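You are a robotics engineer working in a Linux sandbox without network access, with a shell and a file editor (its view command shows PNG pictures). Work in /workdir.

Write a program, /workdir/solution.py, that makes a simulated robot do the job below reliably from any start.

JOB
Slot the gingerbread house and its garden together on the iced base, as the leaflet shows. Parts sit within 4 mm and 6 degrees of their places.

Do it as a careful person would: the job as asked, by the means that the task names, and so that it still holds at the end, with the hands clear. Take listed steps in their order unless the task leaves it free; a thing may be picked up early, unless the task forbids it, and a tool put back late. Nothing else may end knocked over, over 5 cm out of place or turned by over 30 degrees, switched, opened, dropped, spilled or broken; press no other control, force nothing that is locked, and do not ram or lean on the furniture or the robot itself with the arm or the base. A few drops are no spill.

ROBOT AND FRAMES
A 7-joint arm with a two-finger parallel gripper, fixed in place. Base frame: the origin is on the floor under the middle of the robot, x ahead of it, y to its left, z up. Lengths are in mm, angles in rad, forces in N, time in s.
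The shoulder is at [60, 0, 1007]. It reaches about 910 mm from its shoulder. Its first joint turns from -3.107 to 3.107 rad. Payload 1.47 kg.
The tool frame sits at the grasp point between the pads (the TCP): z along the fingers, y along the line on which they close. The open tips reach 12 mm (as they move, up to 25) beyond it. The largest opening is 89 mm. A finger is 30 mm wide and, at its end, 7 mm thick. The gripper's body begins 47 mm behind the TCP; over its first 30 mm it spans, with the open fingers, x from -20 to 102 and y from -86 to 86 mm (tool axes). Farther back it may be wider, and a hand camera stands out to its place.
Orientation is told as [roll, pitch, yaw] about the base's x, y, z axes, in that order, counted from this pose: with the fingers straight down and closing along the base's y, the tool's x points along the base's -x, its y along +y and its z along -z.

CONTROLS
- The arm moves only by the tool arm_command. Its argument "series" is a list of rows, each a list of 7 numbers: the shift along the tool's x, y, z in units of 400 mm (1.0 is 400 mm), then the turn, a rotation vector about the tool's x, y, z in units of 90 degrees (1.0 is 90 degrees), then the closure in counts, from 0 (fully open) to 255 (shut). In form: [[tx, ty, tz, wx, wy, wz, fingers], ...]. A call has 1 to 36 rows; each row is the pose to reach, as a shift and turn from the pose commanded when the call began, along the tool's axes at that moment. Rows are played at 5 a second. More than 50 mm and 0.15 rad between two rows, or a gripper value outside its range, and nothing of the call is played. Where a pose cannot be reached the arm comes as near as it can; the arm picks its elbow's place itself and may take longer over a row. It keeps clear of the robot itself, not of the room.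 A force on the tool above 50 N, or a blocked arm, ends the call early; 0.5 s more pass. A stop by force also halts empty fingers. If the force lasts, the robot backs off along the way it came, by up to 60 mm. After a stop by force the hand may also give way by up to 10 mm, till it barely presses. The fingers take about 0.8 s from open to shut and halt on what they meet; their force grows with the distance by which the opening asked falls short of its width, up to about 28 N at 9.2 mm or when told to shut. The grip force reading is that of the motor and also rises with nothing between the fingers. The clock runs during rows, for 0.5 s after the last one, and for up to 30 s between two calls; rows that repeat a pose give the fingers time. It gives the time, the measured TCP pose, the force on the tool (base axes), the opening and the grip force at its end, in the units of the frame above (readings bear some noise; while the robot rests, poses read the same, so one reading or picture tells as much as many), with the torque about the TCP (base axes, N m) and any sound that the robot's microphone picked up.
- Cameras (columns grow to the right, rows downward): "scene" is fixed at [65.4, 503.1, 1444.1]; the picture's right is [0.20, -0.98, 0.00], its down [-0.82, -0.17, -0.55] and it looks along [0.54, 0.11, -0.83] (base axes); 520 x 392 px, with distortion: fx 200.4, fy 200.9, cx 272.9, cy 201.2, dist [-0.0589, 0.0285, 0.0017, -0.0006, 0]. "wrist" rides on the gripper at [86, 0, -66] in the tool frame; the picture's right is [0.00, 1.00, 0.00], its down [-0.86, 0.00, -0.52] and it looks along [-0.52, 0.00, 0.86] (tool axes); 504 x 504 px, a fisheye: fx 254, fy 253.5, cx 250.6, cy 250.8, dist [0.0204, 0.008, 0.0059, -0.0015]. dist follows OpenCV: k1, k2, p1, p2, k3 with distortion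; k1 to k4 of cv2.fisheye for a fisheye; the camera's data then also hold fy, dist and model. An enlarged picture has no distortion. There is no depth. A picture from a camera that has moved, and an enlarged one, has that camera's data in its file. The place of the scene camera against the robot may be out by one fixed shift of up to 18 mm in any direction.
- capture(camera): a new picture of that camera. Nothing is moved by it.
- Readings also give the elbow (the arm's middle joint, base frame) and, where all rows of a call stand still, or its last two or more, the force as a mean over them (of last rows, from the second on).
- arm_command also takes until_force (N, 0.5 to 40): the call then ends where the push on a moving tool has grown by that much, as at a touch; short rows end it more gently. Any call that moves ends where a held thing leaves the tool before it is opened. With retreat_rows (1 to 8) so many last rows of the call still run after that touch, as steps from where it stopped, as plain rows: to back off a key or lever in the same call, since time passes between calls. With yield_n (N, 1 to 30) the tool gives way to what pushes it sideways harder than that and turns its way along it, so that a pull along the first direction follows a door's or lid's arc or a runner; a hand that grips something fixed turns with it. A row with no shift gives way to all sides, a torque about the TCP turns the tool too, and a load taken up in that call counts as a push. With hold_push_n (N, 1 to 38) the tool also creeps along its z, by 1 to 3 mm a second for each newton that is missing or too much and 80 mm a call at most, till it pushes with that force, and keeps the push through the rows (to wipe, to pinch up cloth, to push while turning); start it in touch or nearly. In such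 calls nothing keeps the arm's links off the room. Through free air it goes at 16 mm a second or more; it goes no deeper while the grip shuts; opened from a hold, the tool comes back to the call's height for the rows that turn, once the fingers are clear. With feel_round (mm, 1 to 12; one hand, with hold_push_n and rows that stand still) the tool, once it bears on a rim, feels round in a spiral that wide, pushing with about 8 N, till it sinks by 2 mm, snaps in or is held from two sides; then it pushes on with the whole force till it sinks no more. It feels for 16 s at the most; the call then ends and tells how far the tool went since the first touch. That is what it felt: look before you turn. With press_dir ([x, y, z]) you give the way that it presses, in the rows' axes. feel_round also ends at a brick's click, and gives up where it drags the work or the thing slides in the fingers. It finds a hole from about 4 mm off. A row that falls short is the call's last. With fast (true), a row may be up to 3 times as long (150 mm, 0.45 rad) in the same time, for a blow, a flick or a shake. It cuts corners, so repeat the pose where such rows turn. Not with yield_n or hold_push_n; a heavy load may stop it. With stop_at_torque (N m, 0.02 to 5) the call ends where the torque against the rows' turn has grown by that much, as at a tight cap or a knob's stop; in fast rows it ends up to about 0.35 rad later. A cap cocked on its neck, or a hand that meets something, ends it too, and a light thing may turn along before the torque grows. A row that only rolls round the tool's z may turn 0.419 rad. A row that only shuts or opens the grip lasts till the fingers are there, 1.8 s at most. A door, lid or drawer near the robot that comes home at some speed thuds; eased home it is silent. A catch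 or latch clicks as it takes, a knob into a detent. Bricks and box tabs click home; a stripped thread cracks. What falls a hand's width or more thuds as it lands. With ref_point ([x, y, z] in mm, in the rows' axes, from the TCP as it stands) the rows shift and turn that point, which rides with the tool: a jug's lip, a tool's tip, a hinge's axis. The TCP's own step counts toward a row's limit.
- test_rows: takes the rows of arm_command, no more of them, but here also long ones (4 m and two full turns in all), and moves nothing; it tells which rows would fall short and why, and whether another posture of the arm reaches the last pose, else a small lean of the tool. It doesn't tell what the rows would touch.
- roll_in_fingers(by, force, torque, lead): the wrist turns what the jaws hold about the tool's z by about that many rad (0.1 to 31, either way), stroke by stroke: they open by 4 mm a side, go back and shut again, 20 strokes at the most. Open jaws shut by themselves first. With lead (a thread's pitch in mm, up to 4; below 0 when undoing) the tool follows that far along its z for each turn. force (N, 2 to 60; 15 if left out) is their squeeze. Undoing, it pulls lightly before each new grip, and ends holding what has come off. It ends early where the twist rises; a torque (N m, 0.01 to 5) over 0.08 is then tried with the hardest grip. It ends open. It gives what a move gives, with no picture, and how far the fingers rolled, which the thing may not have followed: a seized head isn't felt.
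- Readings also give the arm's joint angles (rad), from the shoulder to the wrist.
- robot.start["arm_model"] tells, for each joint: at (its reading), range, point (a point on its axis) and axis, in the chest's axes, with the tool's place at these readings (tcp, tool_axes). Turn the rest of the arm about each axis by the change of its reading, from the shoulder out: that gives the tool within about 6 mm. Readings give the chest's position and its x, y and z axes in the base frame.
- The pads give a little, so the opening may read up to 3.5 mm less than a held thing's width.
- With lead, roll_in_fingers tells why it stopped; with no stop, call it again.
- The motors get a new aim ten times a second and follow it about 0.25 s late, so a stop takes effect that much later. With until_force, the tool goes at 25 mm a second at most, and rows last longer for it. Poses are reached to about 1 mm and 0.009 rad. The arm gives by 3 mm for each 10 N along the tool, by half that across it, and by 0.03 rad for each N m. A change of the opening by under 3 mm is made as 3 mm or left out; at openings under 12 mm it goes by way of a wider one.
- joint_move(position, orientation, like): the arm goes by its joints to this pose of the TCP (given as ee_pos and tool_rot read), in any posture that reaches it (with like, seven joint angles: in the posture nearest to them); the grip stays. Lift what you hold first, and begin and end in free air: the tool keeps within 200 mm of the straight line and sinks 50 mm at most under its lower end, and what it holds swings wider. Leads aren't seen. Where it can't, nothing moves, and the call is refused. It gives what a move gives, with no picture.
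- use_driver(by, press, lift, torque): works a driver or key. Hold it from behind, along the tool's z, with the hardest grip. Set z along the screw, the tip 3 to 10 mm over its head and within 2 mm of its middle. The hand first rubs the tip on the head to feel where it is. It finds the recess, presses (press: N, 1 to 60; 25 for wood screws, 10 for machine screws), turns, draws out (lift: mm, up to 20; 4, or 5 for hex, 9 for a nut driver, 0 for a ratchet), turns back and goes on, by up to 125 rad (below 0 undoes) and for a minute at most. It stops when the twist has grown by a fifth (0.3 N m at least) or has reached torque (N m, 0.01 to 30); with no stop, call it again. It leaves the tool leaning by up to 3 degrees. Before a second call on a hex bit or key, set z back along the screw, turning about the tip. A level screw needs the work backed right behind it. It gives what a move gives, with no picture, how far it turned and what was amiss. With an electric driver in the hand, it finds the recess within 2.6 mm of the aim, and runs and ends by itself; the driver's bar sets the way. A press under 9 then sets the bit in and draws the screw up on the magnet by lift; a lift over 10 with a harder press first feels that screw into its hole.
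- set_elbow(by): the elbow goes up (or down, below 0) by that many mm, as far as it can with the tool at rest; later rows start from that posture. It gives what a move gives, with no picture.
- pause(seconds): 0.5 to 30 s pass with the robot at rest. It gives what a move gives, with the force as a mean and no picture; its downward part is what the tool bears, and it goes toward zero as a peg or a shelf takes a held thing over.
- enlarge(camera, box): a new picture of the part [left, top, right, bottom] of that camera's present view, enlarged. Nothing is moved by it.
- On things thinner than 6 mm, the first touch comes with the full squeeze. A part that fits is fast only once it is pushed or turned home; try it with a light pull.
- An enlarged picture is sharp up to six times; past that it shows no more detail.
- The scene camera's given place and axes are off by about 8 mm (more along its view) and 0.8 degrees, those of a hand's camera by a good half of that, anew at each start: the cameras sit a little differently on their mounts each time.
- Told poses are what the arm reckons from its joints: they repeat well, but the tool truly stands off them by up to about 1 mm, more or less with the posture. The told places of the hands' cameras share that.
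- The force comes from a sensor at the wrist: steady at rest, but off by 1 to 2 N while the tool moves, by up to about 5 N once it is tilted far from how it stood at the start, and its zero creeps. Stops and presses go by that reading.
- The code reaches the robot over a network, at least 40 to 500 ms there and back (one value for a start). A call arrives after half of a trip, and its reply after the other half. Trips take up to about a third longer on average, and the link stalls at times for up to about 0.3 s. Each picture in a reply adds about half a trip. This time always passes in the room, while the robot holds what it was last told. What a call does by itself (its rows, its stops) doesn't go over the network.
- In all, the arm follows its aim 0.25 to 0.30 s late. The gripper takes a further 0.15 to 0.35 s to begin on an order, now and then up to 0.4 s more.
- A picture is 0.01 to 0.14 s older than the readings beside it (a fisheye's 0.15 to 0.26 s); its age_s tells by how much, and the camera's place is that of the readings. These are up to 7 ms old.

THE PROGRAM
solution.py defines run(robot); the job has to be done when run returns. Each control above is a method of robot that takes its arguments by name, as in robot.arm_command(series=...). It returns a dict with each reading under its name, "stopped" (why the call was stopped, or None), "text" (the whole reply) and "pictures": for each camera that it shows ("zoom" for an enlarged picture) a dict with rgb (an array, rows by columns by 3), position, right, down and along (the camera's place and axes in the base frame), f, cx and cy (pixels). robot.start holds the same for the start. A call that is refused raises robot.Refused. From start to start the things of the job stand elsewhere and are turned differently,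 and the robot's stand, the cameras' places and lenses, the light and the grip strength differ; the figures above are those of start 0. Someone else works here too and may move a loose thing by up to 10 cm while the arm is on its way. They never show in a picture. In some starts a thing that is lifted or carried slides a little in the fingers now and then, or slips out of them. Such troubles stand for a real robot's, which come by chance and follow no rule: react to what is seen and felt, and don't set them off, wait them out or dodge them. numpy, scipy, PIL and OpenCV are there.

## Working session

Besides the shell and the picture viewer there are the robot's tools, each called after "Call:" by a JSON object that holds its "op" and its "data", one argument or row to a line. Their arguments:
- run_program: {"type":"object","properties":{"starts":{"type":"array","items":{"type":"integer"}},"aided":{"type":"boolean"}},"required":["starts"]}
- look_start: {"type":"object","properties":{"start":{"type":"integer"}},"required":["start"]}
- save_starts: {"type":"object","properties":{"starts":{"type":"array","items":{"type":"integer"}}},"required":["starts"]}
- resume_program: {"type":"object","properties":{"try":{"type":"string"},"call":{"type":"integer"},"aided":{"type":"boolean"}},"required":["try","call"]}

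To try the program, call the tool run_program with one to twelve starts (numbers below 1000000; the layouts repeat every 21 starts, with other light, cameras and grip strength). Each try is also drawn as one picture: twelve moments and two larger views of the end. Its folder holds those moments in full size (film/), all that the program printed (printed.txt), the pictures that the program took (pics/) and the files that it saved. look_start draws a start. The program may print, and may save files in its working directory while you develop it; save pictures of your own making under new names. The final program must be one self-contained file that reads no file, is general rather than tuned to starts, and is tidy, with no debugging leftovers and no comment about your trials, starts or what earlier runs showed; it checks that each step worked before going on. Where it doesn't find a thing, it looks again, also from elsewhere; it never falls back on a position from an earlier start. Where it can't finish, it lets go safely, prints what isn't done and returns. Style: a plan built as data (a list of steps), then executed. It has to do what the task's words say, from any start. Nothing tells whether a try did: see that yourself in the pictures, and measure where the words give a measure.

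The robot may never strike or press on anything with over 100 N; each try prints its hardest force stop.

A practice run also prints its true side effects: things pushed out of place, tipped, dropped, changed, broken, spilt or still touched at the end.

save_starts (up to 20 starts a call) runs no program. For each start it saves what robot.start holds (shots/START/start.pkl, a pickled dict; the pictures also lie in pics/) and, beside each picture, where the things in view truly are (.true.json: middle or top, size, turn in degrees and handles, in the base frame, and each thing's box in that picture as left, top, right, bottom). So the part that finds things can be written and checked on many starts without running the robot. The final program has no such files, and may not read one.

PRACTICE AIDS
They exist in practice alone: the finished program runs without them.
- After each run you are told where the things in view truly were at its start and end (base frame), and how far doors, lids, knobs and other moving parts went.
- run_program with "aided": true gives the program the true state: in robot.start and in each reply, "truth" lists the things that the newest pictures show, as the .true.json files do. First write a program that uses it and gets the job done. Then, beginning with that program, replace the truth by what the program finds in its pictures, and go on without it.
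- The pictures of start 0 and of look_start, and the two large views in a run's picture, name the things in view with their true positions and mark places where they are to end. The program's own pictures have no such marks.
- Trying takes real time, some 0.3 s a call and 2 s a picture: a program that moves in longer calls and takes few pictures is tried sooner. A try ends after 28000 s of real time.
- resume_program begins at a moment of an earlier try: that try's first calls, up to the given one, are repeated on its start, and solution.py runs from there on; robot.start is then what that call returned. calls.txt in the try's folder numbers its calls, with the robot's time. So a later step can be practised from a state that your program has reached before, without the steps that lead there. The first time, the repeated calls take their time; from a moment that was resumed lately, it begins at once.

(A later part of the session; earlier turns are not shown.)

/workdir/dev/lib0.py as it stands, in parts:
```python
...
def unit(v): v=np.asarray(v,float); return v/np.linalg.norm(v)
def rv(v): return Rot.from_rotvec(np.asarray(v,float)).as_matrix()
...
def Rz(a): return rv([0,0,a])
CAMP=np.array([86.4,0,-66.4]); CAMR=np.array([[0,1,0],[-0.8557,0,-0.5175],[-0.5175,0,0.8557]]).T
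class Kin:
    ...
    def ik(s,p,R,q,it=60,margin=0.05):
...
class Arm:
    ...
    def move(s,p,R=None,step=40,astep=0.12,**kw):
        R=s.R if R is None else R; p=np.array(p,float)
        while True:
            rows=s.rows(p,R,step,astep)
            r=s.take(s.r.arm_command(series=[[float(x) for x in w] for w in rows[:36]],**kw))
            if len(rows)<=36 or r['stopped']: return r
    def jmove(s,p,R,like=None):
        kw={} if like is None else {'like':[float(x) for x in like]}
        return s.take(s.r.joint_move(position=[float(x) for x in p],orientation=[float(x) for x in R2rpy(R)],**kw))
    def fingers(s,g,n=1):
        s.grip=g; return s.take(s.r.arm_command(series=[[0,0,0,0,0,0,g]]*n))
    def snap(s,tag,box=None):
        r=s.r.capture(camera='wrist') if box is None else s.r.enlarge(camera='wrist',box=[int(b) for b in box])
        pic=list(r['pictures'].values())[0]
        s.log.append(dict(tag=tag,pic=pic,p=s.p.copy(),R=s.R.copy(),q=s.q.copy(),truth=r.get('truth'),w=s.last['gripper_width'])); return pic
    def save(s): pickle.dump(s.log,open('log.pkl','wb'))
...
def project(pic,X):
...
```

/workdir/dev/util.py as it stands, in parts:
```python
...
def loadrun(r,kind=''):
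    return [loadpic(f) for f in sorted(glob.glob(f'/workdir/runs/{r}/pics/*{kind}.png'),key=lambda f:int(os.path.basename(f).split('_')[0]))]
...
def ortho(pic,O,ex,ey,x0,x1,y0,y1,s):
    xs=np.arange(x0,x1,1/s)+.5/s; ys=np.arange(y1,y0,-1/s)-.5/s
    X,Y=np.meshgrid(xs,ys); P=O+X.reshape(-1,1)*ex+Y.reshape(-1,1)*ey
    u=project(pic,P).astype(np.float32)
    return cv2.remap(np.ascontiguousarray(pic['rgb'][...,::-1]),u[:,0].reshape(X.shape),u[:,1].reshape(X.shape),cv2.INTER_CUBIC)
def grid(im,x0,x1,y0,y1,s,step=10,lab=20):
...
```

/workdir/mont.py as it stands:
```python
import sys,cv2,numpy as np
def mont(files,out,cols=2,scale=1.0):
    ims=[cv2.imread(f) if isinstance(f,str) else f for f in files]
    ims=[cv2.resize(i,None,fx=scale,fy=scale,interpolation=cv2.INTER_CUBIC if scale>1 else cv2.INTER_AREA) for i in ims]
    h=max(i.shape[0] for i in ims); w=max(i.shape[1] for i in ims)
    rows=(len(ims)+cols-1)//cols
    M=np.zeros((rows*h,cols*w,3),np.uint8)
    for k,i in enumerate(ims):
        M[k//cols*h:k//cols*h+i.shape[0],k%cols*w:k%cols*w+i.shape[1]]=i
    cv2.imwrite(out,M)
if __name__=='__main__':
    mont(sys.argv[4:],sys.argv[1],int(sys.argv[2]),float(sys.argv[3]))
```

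View /workdir/v/a.png

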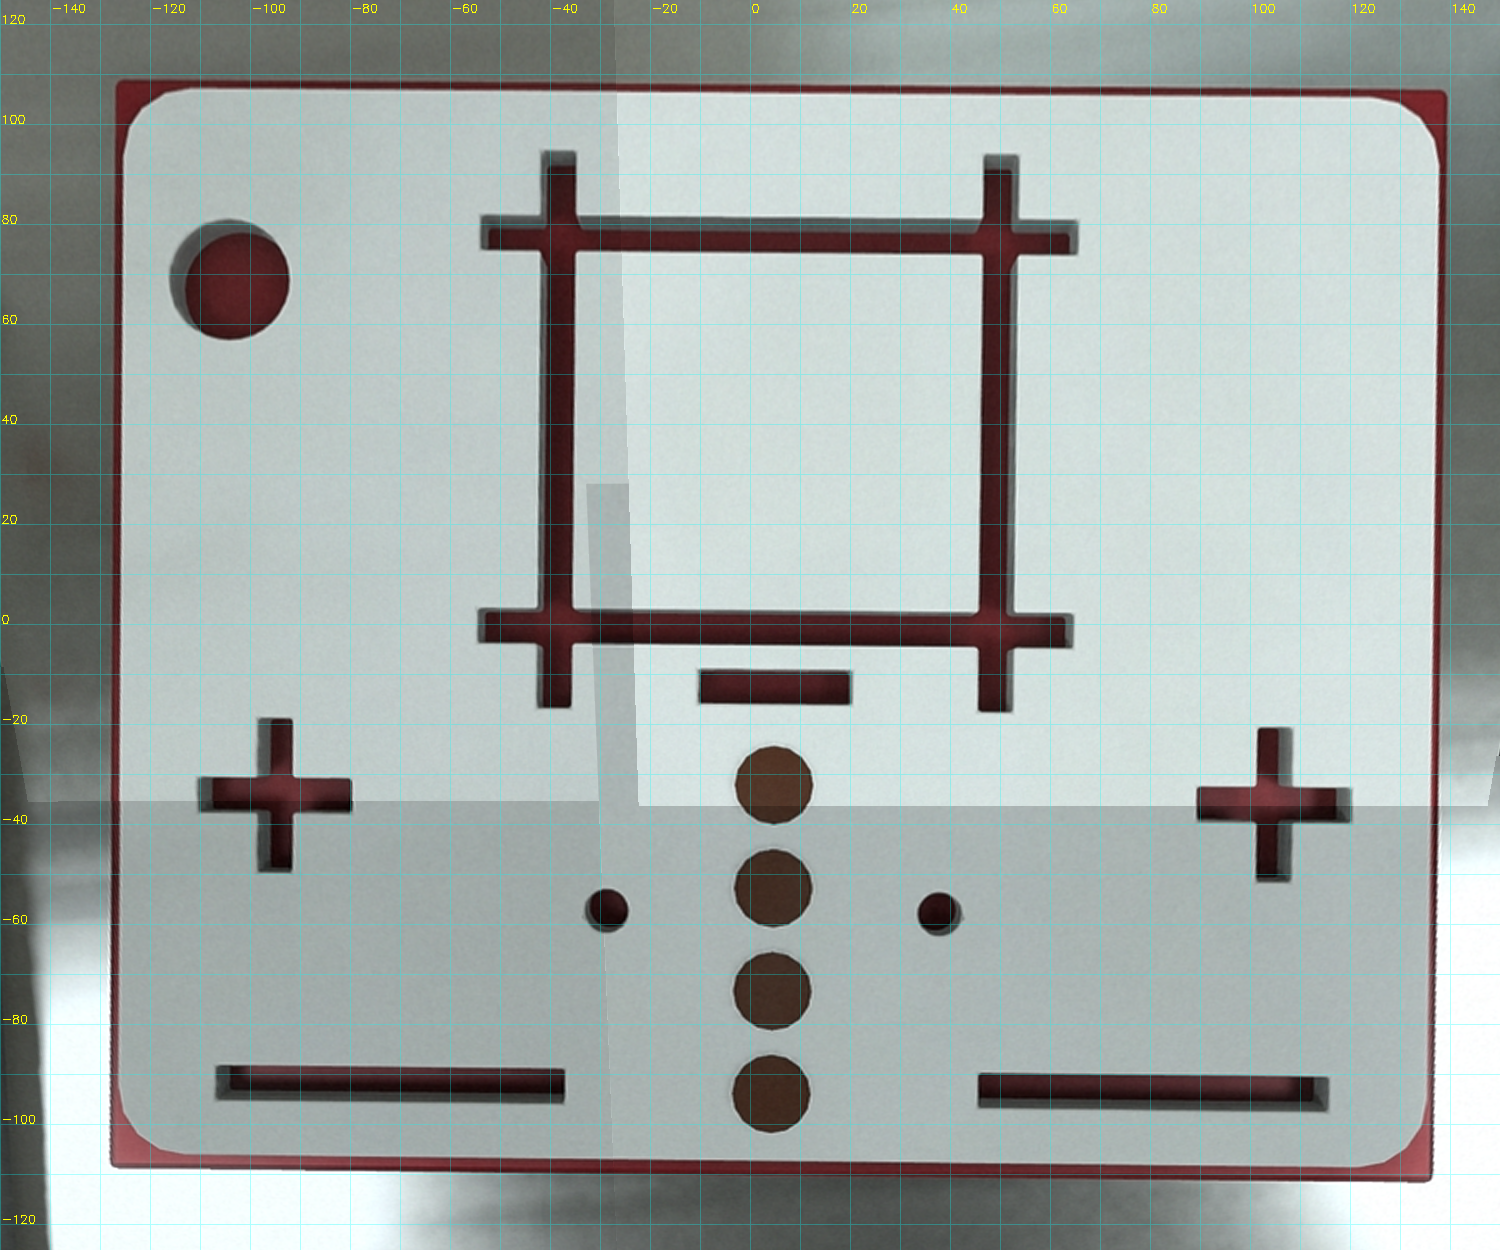

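```bash
cd /workdir; cat > dev/ba0.py <<'E'
import sys; sys.path.insert(0,'/workdir/dev')
from util import *
from scipy.optimize import least_squares
from scipy.ndimage import map_coordinates,gaussian_filter1d
L=pickle.load(open('runs/003_start0/log.pkl','rb'))[14:]
names='sx sy sl gy0 gy1 gl w dy dl tx ty tl fx fy fl cx cy cr nx ny nr st0 st1 str stz ox oy'.split()
g0=np.array([45,39.5,113.2,0,79.5,121.2,7.2,-12.5,31.2,101,-35,31.2,77,-93.5,71.2,34,-58,4.6,-111,70,12.3,-32,21,8,0.6,134,109])
def model(g):
    G=dict(zip(names,g)); P=[];N=[]
    def seg(a,b,n,k):
        t=(np.arange(k)+.5)/k; P.append(np.outer(1-t,np.r_[a,0])+np.outer(t,np.r_[b,0])); N.append(np.tile(np.r_[n,0],(k,1)))
    def rect(x,y,a,b,kx,ky,sg=1):
        for s in(-1,1):
            seg([x-a/2+1.5*(a<200)+20*(a>200),y+s*b/2],[x+a/2-1.5*(a<200)-20*(a>200),y+s*b/2],[0,s*sg],kx); seg([x+s*a/2,y-b/2+1.5+20*(a>200)],[x+s*a/2,y+b/2-1.5-20*(a>200)],[s*sg,0],ky)
    def circ(x,y,r,k,z=0):
        t=np.arange(k)*2*np.pi/k; n=np.c_[np.cos(t),np.sin(t),0*t]; P.append(n*r+[x,y,z]); N.append(n)
    w=G['w']
    for s in(-1,1):
        rect(s*G['sx'],G['sy'],w,G['sl'],3,30); rect(s*G['tx'],G['ty'],w,G['tl'],3,8); rect(s*G['tx'],G['ty'],G['tl'],w,8,3); rect(s*G['fx'],G['fy'],G['fl'],w,20,3); circ(s*G['cx'],G['cy'],G['cr'],12)
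    for y in(G['gy0'],G['gy1']): rect(0,y,G['gl'],w,30,3)
    rect(0,G['dy'],G['dl'],w,8,3); circ(G['nx'],G['ny'],G['nr'],24)
    for k in range(4): circ(0,G['st0']-k*G['st1'],G['str'],16,G['stz'])
    rect(0,0,2*G['ox'],2*G['oy'],20,20,-1)
    return np.vstack(P),np.vstack(N)
def cam(pic,d,e):
    Rc=np.c_[pic['right'],pic['down'],pic['along']]; q=dict(pic)
    q['position']=pic['position']+Rc@d[:3]+e[:3]; R=rv(e[3:])@Rc@rv(d[3:]); q['right'],q['down'],q['along']=R.T; return q
def unpack(x): return x[:6],x[6:10],x[10:34].reshape(4,6),x[34:]
x=np.r_[np.zeros(6),436,403,760,np.radians(-50),np.zeros(24),g0]
def world(b,P): return P@Rz(b[3]).T+b[:3]
x[:3]=[-5,0,-4]
for it,rng in enumerate((7,5,3,2,1,0.7,0.7)):
    d,b,e,g=unpack(x); P,N=model(g); M=[]
    for i,l in enumerate(L):
        q=cam(l['pic'],d,e[i//5]); W=world(b,P); Nw=N@Rz(b[3]).T; T=np.cross(Nw,[0,0,1])
        u=project(q,W); t=project(q,W+T*.1)-u; t/=np.linalg.norm(t,axis=1)[:,None]; n=np.c_[t[:,1],-t[:,0]]
        sc=((project(q,W+Nw*.1)-u)*n).sum(1)*10; n*=np.sign(sc)[:,None]; sc=abs(sc)
        ok=(u>12).all(1)&(u<492).all(1); R=int(np.ceil(rng*np.median(sc)))+3
        s=np.arange(-R,R+.01,.5); gr=l['pic']['rgb'][...,1].astype(float)
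        pr=sum(map_coordinates(gr,[u[:,1,None]+n[:,1,None]*s+k*t[:,1,None],u[:,0,None]+n[:,0,None]*s+k*t[:,0,None]],order=1) for k in(-1,0,1))/3
        dv=gaussian_filter1d(pr,1.5,axis=1,order=1)
        pk=(dv[:,1:-1]>=dv[:,2:])&(dv[:,1:-1]>dv[:,:-2])&(dv[:,1:-1]>np.maximum(3,.3*dv.max(1))[:,None])
        j=pk.shape[1]-np.argmax(pk[:,::-1],1); ok&=pk.any(1); j=np.clip(j,1,len(s)-2); I=np.arange(len(j))
        a,bb,c=dv[I,j-1],dv[I,j],dv[I,j+1]; off=s[j]+.25*(a-c)/(a-2*bb+c-1e-9)
        M.append((np.nonzero(ok)[0],(u+n*off[:,None])[ok],n[ok]))
    def res(x):
        d,b,e,g=unpack(x); P,_=model(g); W=world(b,P)
        r=[((project(cam(l['pic'],d,e[i//5]),W[m[0]])-m[1])*m[2]).sum(1) for i,(l,m) in enumerate(zip(L,M))]
        return np.r_[np.concatenate(r),(e/[.5,.5,.5,.001,.001,.001]).ravel()*1,(g-g0)*(100 if it<3 else .01)]
    o=least_squares(res,x,loss='cauchy',f_scale=max(.5,rng),x_scale='jac',max_nfev=15); x=o.x
    print(it,np.median(abs(o.fun)),len(o.fun))
d,b,e,g=unpack(x); print(d[:3],np.degrees(d[3:]),b[:3],np.degrees(b[3])); print(np.c_[e[:,:3],e[:,3:]*1000]); print({n:round(float(v),2) for n,v in zip(names,g)})
k=0
for m in M: print(round(np.median(abs(o.fun[k:k+len(m[0])])),2),end=' '); k+=len(m[0])
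np.save('v/cal0.npy',x)
E
python3 dev/ba0.py
```

```text
0 0.7551507549002028 4992
1 0.20246229393297055 6939
2 0.16605884088925393 6903
3 0.1279386296880706 6884
4 0.12384700554551845 6856
5 0.12387632377364347 6801
6 0.1241728060581058 6818
[   4.4    69.04 -234.96] [ 0.45  0.33 -0.02] [436.15 402.   762.8 ] -50.38792916543025
[[ 0.1  -0.09 -0.04 -0.39 -0.07  0.34]
 [-0.11  0.86  0.21  0.04  0.32 -0.13]
 [ 0.03 -0.04 -0.94  0.15  0.55 -0.82]
 [-0.02 -0.01 -0.   -0.18 -0.05  0.56]]
{'sx': 79.59, 'sy': 70.81, 'sl': 200.92, 'gy0': 0.13, 'gy1': 141.66, 'gl': 215.21, 'w': 12.61, 'dy': -21.22, 'dl': 55.72, 'tx': 180.51, 'ty': -61.94, 'tl': 55.87, 'fx': 137.99, 'fy': -166.38, 'fl': 126.61, 'cx': 60.15, 'cy': -102.65, 'cr': 7.86, 'nx': -198.27, 'ny': 123.92, 'nr': 21.66, 'st0': -56.59, 'st1': 37.16, 'str': 14.09, 'stz': 1.34, 'ox': 236.96, 'oy': 192.7}
0.16 0.1 0.19 0.1 0.1 0.33 0.07 0.11 0.1 0.18 0.11 0.09 0.1 0.09 0.09 0.13 0.13 0.13 0.11 0.1 
```

```bash
cd /workdir; sed -i 's/^g0=.*/g0=np.array([45,40,113.6,0,80,121.6,7.2,-12,31.6,102,-35,31.6,78,-94,71.6,34,-58,4.5,-112,70,12.3,-32,21,8,0.8,134,109])/; s/(100 if it<3 else .01)/np.where([n in ("tx","fy","gy1","sx") for n in names],1000,100 if it<3 else .01)/; s/x\[:3\]=\[-5,0,-4\]/x[:3]=[3,0,-4]/' dev/ba0.py; python3 dev/ba0.py | tail -8; cat >> dev/util.py <<'E'
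def cam(pic,d,e=np.zeros(6)):
    Rc=np.c_[pic['right'],pic['down'],pic['along']]; q=dict(pic)
    q['position']=pic['position']+Rc@d[:3]+e[:3]; R=rv(e[3:])@Rc@rv(d[3:]); q['right'],q['down'],q['along']=R.T; return q
E
python3 - <<'E'
import sys; sys.path.insert(0,'/workdir/dev')
from util import *
d=np.load('v/cal0.npy')[:6]
Z=[cam(z,d) for z in loadrun('004_start0','zoom')]
O=np.array([269.5,669,760.]); R=Rz(np.radians(-47)); ez=np.array([0,0,1.])
def o(i,x,y,w,h,s): return grid(ortho(Z[i],O+R@[x,y,0],R[:,0],ez,-w,w,-5,h,s),-w,w,-5,h,s,5,10)
mont([o(8,66,-3,70,105,6.5),o(9,66,-63,70,60,6.5)],'v/a.png',2)
mont([o(16,34,-123,35,70,7),o(17,-34,-123,35,70,7),o(18,66,-183,42,40,7),o(19,0,-238,35,50,7)],'v/b.png',3)
E
```

```text
6 0.12588631826901303 6876
[ 2.65  4.42 -5.51] [0.45 0.27 0.06] [436.43 402.06 760.55] -50.49109201283457
[[ 0.04  0.12 -0.    0.03  0.15  0.25]
 [ 0.17  0.06  0.51 -0.32  0.33 -0.28]
 [-0.03 -0.19 -0.5   0.2   1.1  -0.79]
 [-0.19 -0.02  0.   -0.44 -0.13  0.52]]
{'sx': 45.0, 'sy': 40.0, 'sl': 113.5, 'gy0': 0.06, 'gy1': 80.0, 'gl': 121.61, 'w': 7.13, 'dy': -11.99, 'dl': 31.49, 'tx': 102.0, 'ty': -34.99, 'tl': 31.57, 'fx': 77.97, 'fy': -94.0, 'fl': 71.54, 'cx': 33.99, 'cy': -58.0, 'cr': 4.44, 'nx': -112.03, 'ny': 70.01, 'nr': 12.24, 'st0': -31.97, 'st1': 21.0, 'str': 7.96, 'stz': 0.76, 'ox': 133.89, 'oy': 108.87}
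0.16 0.1 0.16 0.09 0.1 0.38 0.08 0.09 0.09 0.19 0.12 0.09 0.09 0.09 0.11 0.14 0.13 0.14 0.11 0.11 
```

View /workdir/v/a.png

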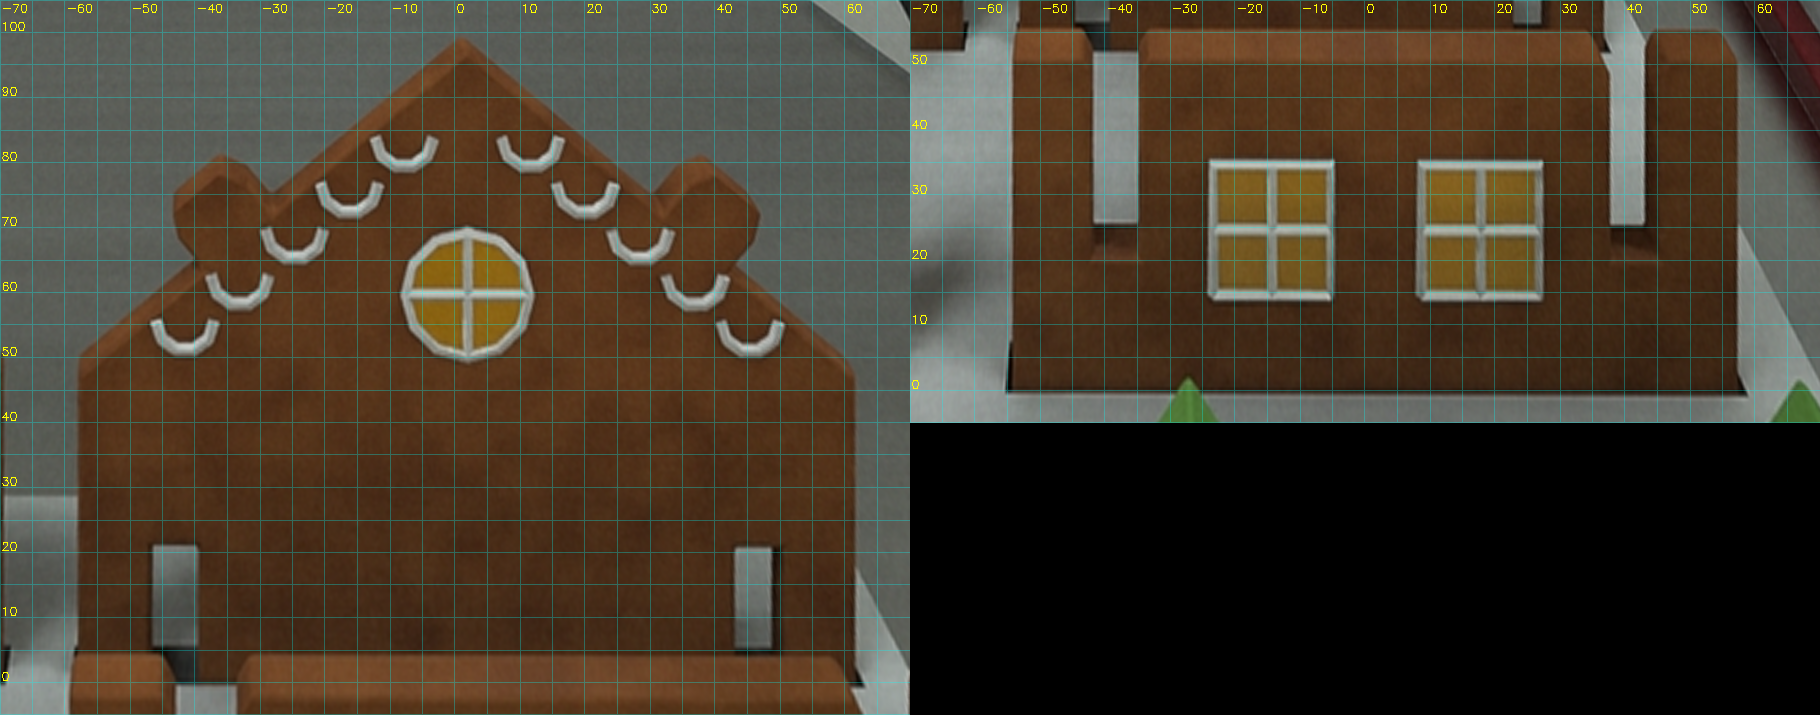

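View /workdir/v/b.png

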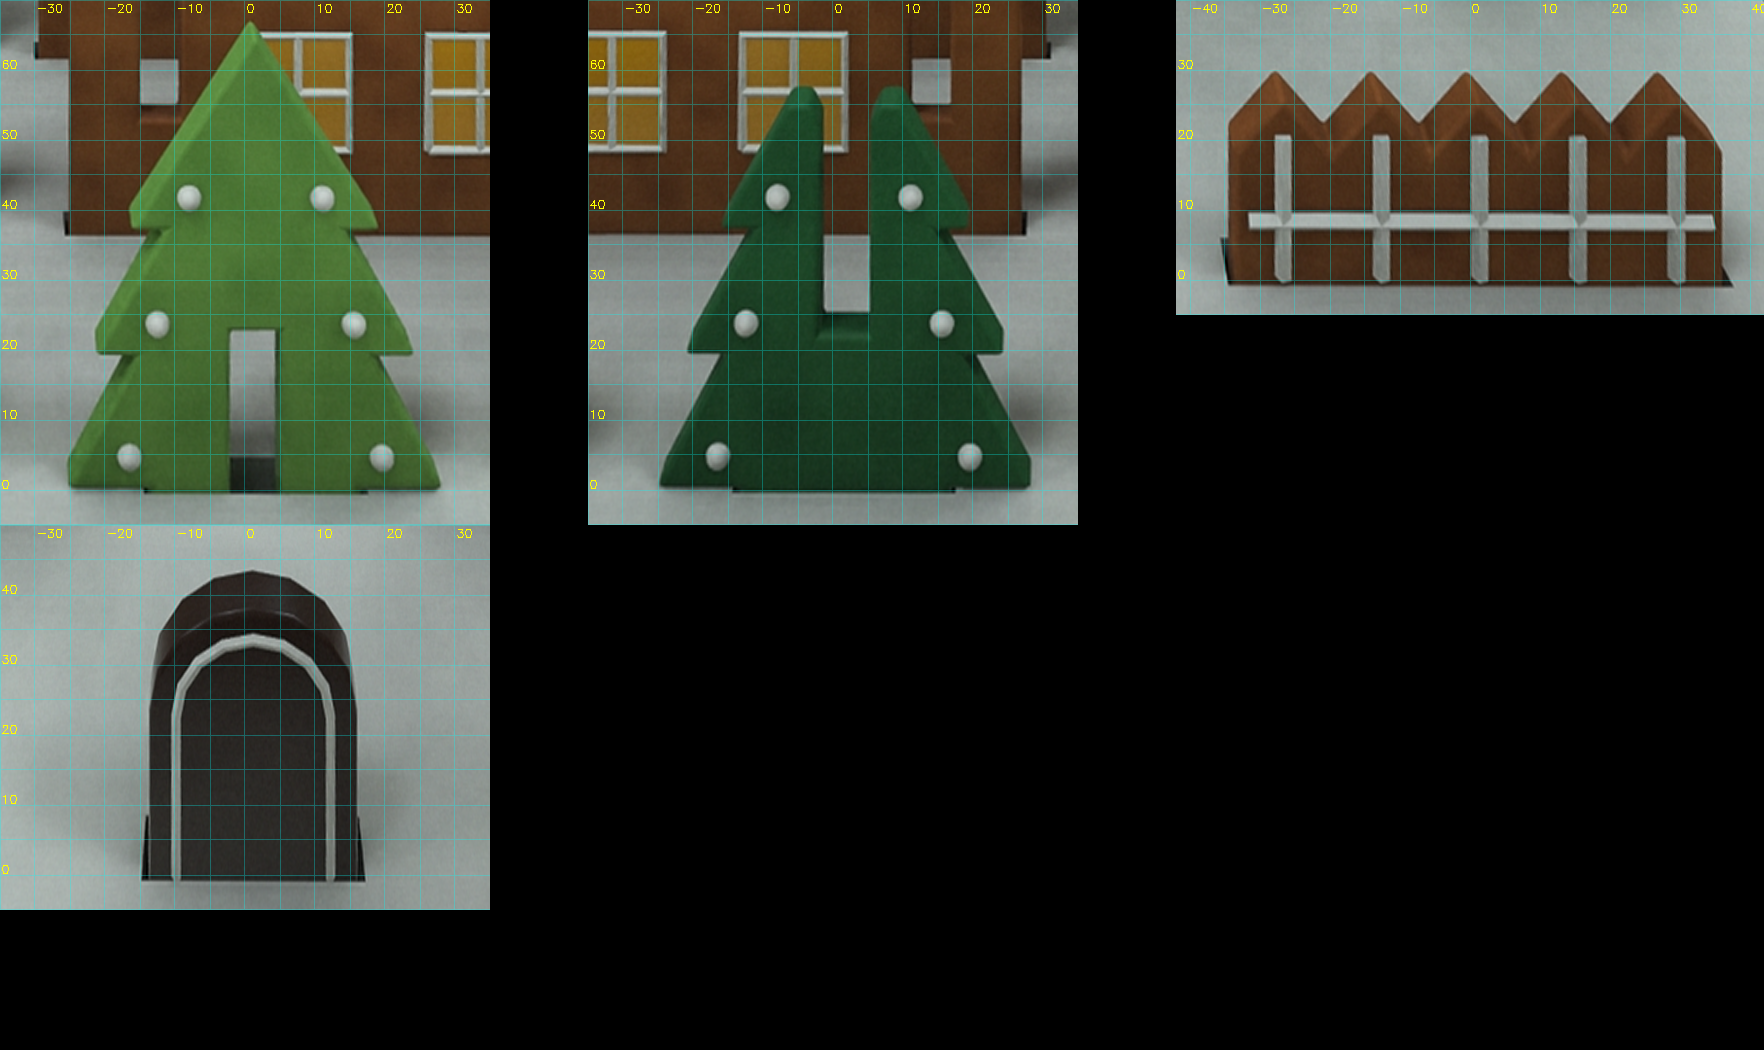

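```bash
cd /workdir; cat > dev/xh.py <<'E'
def solve(a,p,R):
    q,n=a.kin.ik(p,R,a.q)
    rng=np.random.default_rng(0)
    for t in range(30):
        if n<1: break
        q,n=a.kin.ik(p,R,np.r_[np.arctan2(p[1],p[0]-60),0.3,0,1.6,0,1.2,rng.uniform(-3,3)]+rng.normal(size=7)*0.02*t)
    return q if n<1 else None
def goto(a,p,R):
    q=solve(a,p,R)
    if q is None: print('no ik',p); return False
    try: r=a.jmove(p,R,q)
    except a.r.Refused as e: print('refused',e); return False
    return True
def zoom(a,tag,X,half):
    pic=dict(a.r.start['pictures']['wrist'])
    Rc=a.R@CAMR; pic.update(position=a.p+a.R@CAMP,right=Rc[:,0],down=Rc[:,1],along=Rc[:,2])
    u=np.clip(project(pic,X)[0],half,503-half); a.snap(tag,[u[0]-half,u[1]-half,u[0]+half,u[1]+half])
def szoom(a,tag,X,half=33):
    pic=a.r.start['pictures']['scene']; u=np.clip(project(pic,X)[0],[half*1.33,half],[519-half*1.33,391-half])
    r=a.r.enlarge(camera='scene',box=[int(v) for v in (u[0]-half*1.33,u[1]-half,u[0]+half*1.33,u[1]+half)])
    a.log.append(dict(tag=tag,pic=r['pictures']['zoom'],p=a.p.copy(),R=a.R.copy(),w=a.last['gripper_width']))
def toolR(yaw,lean=0):
    u=np.array([np.cos(yaw),np.sin(yaw),0]); ez=np.array([0,0,1.])
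    z=-ez*np.cos(lean)+u*np.sin(lean); x=u*np.cos(lean)+ez*np.sin(lean); return np.c_[x,np.cross(z,x),z]
E
cat > dev/x3.py <<'E'
import time
def run(robot):
    a=Arm(robot); D=np.radians; ez=np.array([0,0,1.])
    O=np.array([270,668.5,761.]); Rr=Rz(D(-47))
    try:
      for n,(x,y,z),tgt,ty in (('wall',(66,-60,51),(45,40),90),('door',(0,-235,42),(0,-12),0),('gable',(66,0,90),(0,0),0),('dark',(-34,-120,52),(102,-35),0),('light',(34,-120,58),(-102,-35),90),('fence',(66,-180,33),(78,-94),0)):
        g=O+Rr@[x,y,z]; R=toolR(D(-47))
        goto(a,g+100*ez,R); t=time.time(); r=a.fingers(170); print(n,time.time()-t,list(r.get('pictures',{})),r['gripper_width'],r['grip_force'])
        a.move(g+45*ez,R); zoom(a,n+'_pre',g-25*ez,110)
        r=a.move(g,R,until_force=6); print(r['text'])
        r=a.fingers(255); print(r['gripper_width'],r['grip_force'],r['ft_force'],r['ft_torque'])
        zoom(a,n+'_grip',g-25*ez,130)
        r=a.move(g+20*ez,R,step=5); print(r['gripper_width'],r['grip_force'],r['ft_force'],r['stopped'])
        a.move(g+150*ez,R)
        b=np.array([436.4,402.1,760.5])+Rz(D(-50.49))@[*tgt,0]; Rb=toolR(D(-50.49+ty+(180 if ty else 0)))
        goto(a,b+(z+150)*ez,Rb); a.move(b+(z+12+8)*ez,Rb); a.move(b+(z+12+8)*ez,Rb); a.snap(n+'_hoverfull'); zoom(a,n+'_hover',b+15*ez,120)
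        a.move(b+(z+150)*ez,Rb)
        P=np.array([330,480,1030.]); Rs=toolR(D(-47))@rv([D(55),0,0]); 
        if abs(Rs[:,1]@unit(P-[65,503,1444]))<.8: Rs=toolR(D(-47))@rv([D(-55),0,0])
        if goto(a,P,Rs): szoom(a,n+'_side',a.p+a.R[:,2]*30,36)
        if n=='wall': szoom(a,n+'_side',a.p-a.R[:,2]*60,80)
        goto(a,g+150*ez,R); a.move(g+20*ez,R); a.move(g+20*ez,R); r=a.move(g-2*ez,R,until_force=5); print(r['stopped'],a.p-g,r['ft_force'])
        a.fingers(170); a.move(g+120*ez,R)
    finally: a.save()
E
cat dev/lib0.py dev/xh.py dev/x3.py > solution.py
```

```text
(no output)
```

Call:
{"op": "run_program", "data": {
  "starts": [0]
}}

```text
start 0: the program ran to its end; ended at 197 s after 127 calls; force stops 0; side effects: none; picture: runs/005_start0/film.png
truly, at the start (base frame, mm): iced house base middle [436.0, 403.0, 750.0], turned -50.0 degrees; gingerbread side wall middle [181.0, 676.0, 780.0], turned -47.0 degrees; gingerbread gable middle [225.0, 717.0, 803.0], turned -47.0 degrees; dark tree half middle [114.0, 660.0, 782.0], turned -47.0 degrees; light tree half middle [205.0, 562.0, 787.0], turned -47.0 degrees; gingerbread fence middle [93.0, 595.0, 767.0], turned -47.0 degrees; gingerbread roof panel middle [646.0, 259.0, 772.0], turned -46.0 degrees; candy cane middle [550.0, 196.0, 782.0], turned -46.0 degrees; gingerbread side wall middle [271.0, 580.0, 780.0], turned -47.0 degrees; gingerbread gable middle [314.0, 621.0, 803.0], turned -47.0 degrees; dark tree half middle [159.0, 612.0, 782.0], turned -47.0 degrees; light tree half middle [250.0, 514.0, 787.0], turned -47.0 degrees; gingerbread fence middle [183.0, 498.0, 767.0], turned -47.0 degrees; gingerbread roof panel middle [736.0, 167.0, 772.0], turned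 -46.0 degrees; candy cane middle [592.0, 153.0, 782.0], turned -46.0 degrees; chocolate door middle [97.0, 509.0, 773.0], turned -47.0 degrees
truly, at the end (base frame, mm): iced house base middle [436.0, 403.0, 750.0], turned -50.0 degrees; gingerbread side wall middle [181.0, 676.0, 780.0], turned -47.0 degrees; gingerbread gable middle [225.0, 717.0, 803.0], turned -47.0 degrees; dark tree half middle [114.0, 661.0, 782.0], turned -47.0 degrees; light tree half middle [205.0, 562.0, 787.0], turned -47.0 degrees; gingerbread fence middle [93.0, 595.0, 767.0], turned -47.0 degrees; gingerbread roof panel middle [646.0, 259.0, 772.0], turned -46.0 degrees; candy cane middle [550.0, 196.0, 782.0], turned -46.0 degrees; gingerbread side wall middle [267.0, 577.0, 780.0], turned -47.0 degrees; gingerbread gable middle [287.0, 590.0, 794.0], turned -49.0 degrees; dark tree half middle [158.0, 612.0, 782.0], turned -47.0 degrees; light tree half middle [250.0, 514.0, 787.0], turned -47.0 degrees; gingerbread fence middle [183.0, 498.0, 772.0], turned -47.0 degrees; gingerbread roof panel middle [736.0, 167.0, 772.0], turned -46.0 degrees; candy cane middle [592.0, 153.0, 782.0], turned -46.0 degrees; chocolate door middle [97.0, 510.0, 773.0], turned -47.0 degrees
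's z of: [1.222, -5.411]
chest position: [-0.2, -0.0, 1006.9]
chest axes: [[1.0, 0.0, 0.0], [0.0, 1.0, 0.0], [0.0, 0.0, 1.0]]
5.3 26.6 [-0.5, -0.4, 0.3] [0.03, -0.04, -0.01]
5.3 26.9 [-0.4, -0.4, -0.4] None
no ik [ 330.  480. 1030.]
None [-0.51189176  0.06934431 -1.7       ] [-0.3, -0.3, -0.1]
dark 0.6198041439056396 [] 30.0 0.0
t: 111.1
ee_pos: [159.2, 612.1, 813.6]
tool_rot: [0.002, 0.0, 2.325]
ft_force: [-0.3, -0.1, -0.2]
ft_torque: [0.01, -0.04, -0.01]
gripper_width: 30.0
grip_force: 0.1
joint angles: [1.497, 0.675, -0.112, 1.541, 0.087, 0.93, 2.175]
elbow: [82.0, 223.1, 1203.0]
joints allow a turn about the tool's z of: [1.047, -5.76]
chest position: [-0.2, -0.0, 1006.9]
chest axes: [[1.0, 0.0, 0.0], [0.0, 1.0, 0.0], [0.0, 0.0, 1.0]]
4.8 26.5 [-0.2, -0.1, -0.1] [0.01, -0.04, -0.01]
4.8 26.4 [-0.4, -0.1, -0.5] None
no ik [ 330.  480. 1030.]
stopped in row 1: the force on the tool changed by as much as was asked; the commanded pose now lies on the row's line, as far along as the tool got [ 0.05038844 -0.02622265  2.8       ] [-0.3, 0.1, -0.2]
light 0.6795611381530762 [] 30.0 0.0
t: 143.7
ee_pos: [205.1, 561.0, 818.1]
tool_rot: [0.005, 0.0, 2.321]
ft_force: [-0.3, 0.0, 0.2]
ft_torque: [-0.01, -0.04, -0.01]
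gripper_width: 30.0
grip_force: 0.1
joint angles: [1.351, 0.539, -0.04, 1.747, 0.031, 0.859, 2.117]
elbow: [104.9, 189.9, 1231.0]
joints allow a turn about the tool's z of: [1.222, -5.76]
chest position: [-0.2, -0.0, 1006.9]
chest axes: [[1.0, 0.0, 0.0], [0.0, 1.0, 0.0], [0.0, 0.0, 1.0]]
4.8 26.9 [-0.2, 0.1, -0.1] [-0.04, -0.02, -0.01]
4.8 27.1 [-0.2, -0.1, -0.3] None
no ik [ 330.  480. 1030.]
None [ 0.27449995  0.30582906 -0.4       ] [-0.5, -1.1, 3.3]
fence 1.0058221817016602 [] 30.0 0.0
t: 175.6
ee_pos: [183.2, 497.6, 793.5]
tool_rot: [0.003, -0.002, 2.321]
ft_force: [-0.3, 0.0, 0.1]
ft_torque: [-0.01, -0.03, -0.01]
gripper_width: 30.0
grip_force: 0.0
joint angles: [2.039, 0.531, -0.752, 2.04, 0.524, 0.771, 1.785]
elbow: [10.1, 178.2, 1240.2]
joints allow a turn about the tool's z of: [0.349, -5.934]
chest position: [-0.2, -0.0, 1006.9]
chest axes: [[1.0, 0.0, 0.0], [0.0, 1.0, 0.0], [0.0, 0.0, 1.0]]
5.3 26.3 [-0.4, 0.0, 0.0] [-0.02, -0.05, -0.01]
5.3 27.0 [-0.1, -0.3, -0.2] None
no ik [ 330.  480. 1030.]
refused it found no way there; nothing moved
stopped in row 1: the force on the tool changed by as much as was asked; the commanded pose now lies on the row's line, as far along as the tool got [ 0.23177453  0.02904912 14.7       ] [-0.1, 0.1, 0.2]
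```

```bash
cd /workdir; R=$(ls -d runs/* | tail -1); echo $R; head -60 $R/printed.txt
```

```text
runs/005_start0
wall 1.6857924461364746 [] 29.1 0.1
t: 12.5
ee_pos: [271.2, 580.1, 812.9]
tool_rot: [0.0, -0.002, 2.32]
ft_force: [-0.2, 0.2, 0.2]
ft_torque: [-0.04, -0.02, 0.0]
gripper_width: 29.1
grip_force: 0.1
joint angles: [1.326, 0.668, -0.133, 1.557, 0.103, 0.923, 1.981]
elbow: [121.2, 214.0, 1204.9]
joints allow a turn about the tool's z of: [1.396, -5.585]
chest position: [-0.2, -0.0, 1006.9]
chest axes: [[1.0, 0.0, 0.0], [0.0, 1.0, 0.0], [0.0, 0.0, 1.0]]
5.3 26.3 [-0.3, 0.0, -0.2] [-0.01, -0.05, 0.0]
5.3 26.3 [-0.1, -0.2, -0.4] None
no ik [ 330.  480. 1030.]
stopped in row 1: the force on the tool changed by as much as was asked; the commanded pose now lies on the row's line, as far along as the tool got [ 0.36933033 -0.01075409  1.1       ] [-0.4, -0.3, 0.8]
door 1.1278986930847168 [] 30.0 0.0
t: 45.2
ee_pos: [97.8, 507.2, 802.4]
tool_rot: [0.0, -0.002, 2.325]
ft_force: [-0.1, 0.0, 0.1]
ft_torque: [-0.01, -0.02, 0.0]
gripper_width: 30.0
grip_force: 0.0
joint angles: [1.658, 0.368, -0.168, 2.08, 0.094, 0.698, 2.246]
elbow: [55.1, 154.0, 1262.1]
joints allow a turn about the tool's z of: [0.873, -6.109]
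chest position: [-0.2, -0.0, 1006.9]
chest axes: [[1.0, 0.0, 0.0], [0.0, 1.0, 0.0], [0.0, 0.0, 1.0]]
5.9 26.9 [-0.3, -0.2, 0.0] [0.02, -0.05, 0.0]
5.9 27.2 [0.0, -0.1, -0.1] None
no ik [ 330.  480. 1030.]
None [ 0.66811988  0.06961461 -0.2       ] [0.2, -0.8, 3.1]
gable 0.5910723209381104 [] 30.0 0.1
t: 78.2
ee_pos: [315.6, 619.6, 850.1]
tool_rot: [0.0, 0.0, 2.321]
ft_force: [-0.3, -0.2, 0.2]
ft_torque: [0.03, -0.04, -0.01]
gripper_width: 30.0
grip_force: 0.1
joint angles: [1.314, 0.833, -0.22, 1.173, 0.176, 1.154, 1.915]
elbow: [135.0, 240.0, 1166.0]
joints allow a turn about the tool's z of: [1.222, -5.411]
chest position: [-0.2, -0.0, 1006.9]
chest axes: [[1.0, 0.0, 0.0], [0.0, 1.0, 0.0], [0.0, 0.0, 1.0]]
5.3 26.6 [-0.5, -0.4, 0.3] [0.03, -0.04, -0.01]
5.3 26.9 [-0.4, -0.4, -0.4] None
no ik [ 330.  480. 1030.]
None [-0.51189176  0.06934431 -1.7       ] [-0.3, -0.3, -0.1]
dark 0.6198041439056396 [] 30.0 0.0
t: 111.1
ee_pos: [159.2, 612.1, 813.6]
tool_rot: [0.002, 0.0, 2.325]
ft_force: [-0.3, -0.1, -0.2]
ft_torque: [0.01, -0.04, -0.01]
gripper_width: 30.0
grip_force: 0.1
joint angles: [1.497, 0.675, -0.112, 1.541, 0.087, 0.93, 2.175]
```

```bash
cd /workdir; python3 - <<'E'
import sys; sys.path.insert(0,'/workdir/dev')
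from util import *
L=pickle.load(open('runs/005_start0/log.pkl','rb'))
print([l['tag'] for l in L])
ims=[l['pic']['rgb'][...,::-1] for l in L]
mont(ims[:12],'v/a.png',4,0.85); mont(ims[12:24],'v/b.png',4,0.85)
E
```

```text
['wall_pre', 'wall_grip', 'wall_hoverfull', 'wall_hover', 'wall_side', 'door_pre', 'door_grip', 'door_hoverfull', 'door_hover', 'gable_pre', 'gable_grip', 'gable_hoverfull', 'gable_hover', 'dark_pre', 'dark_grip', 'dark_hoverfull', 'dark_hover', 'light_pre', 'light_grip', 'light_hoverfull', 'light_hover', 'fence_pre', 'fence_grip', 'fence_hoverfull', 'fence_hover']
```

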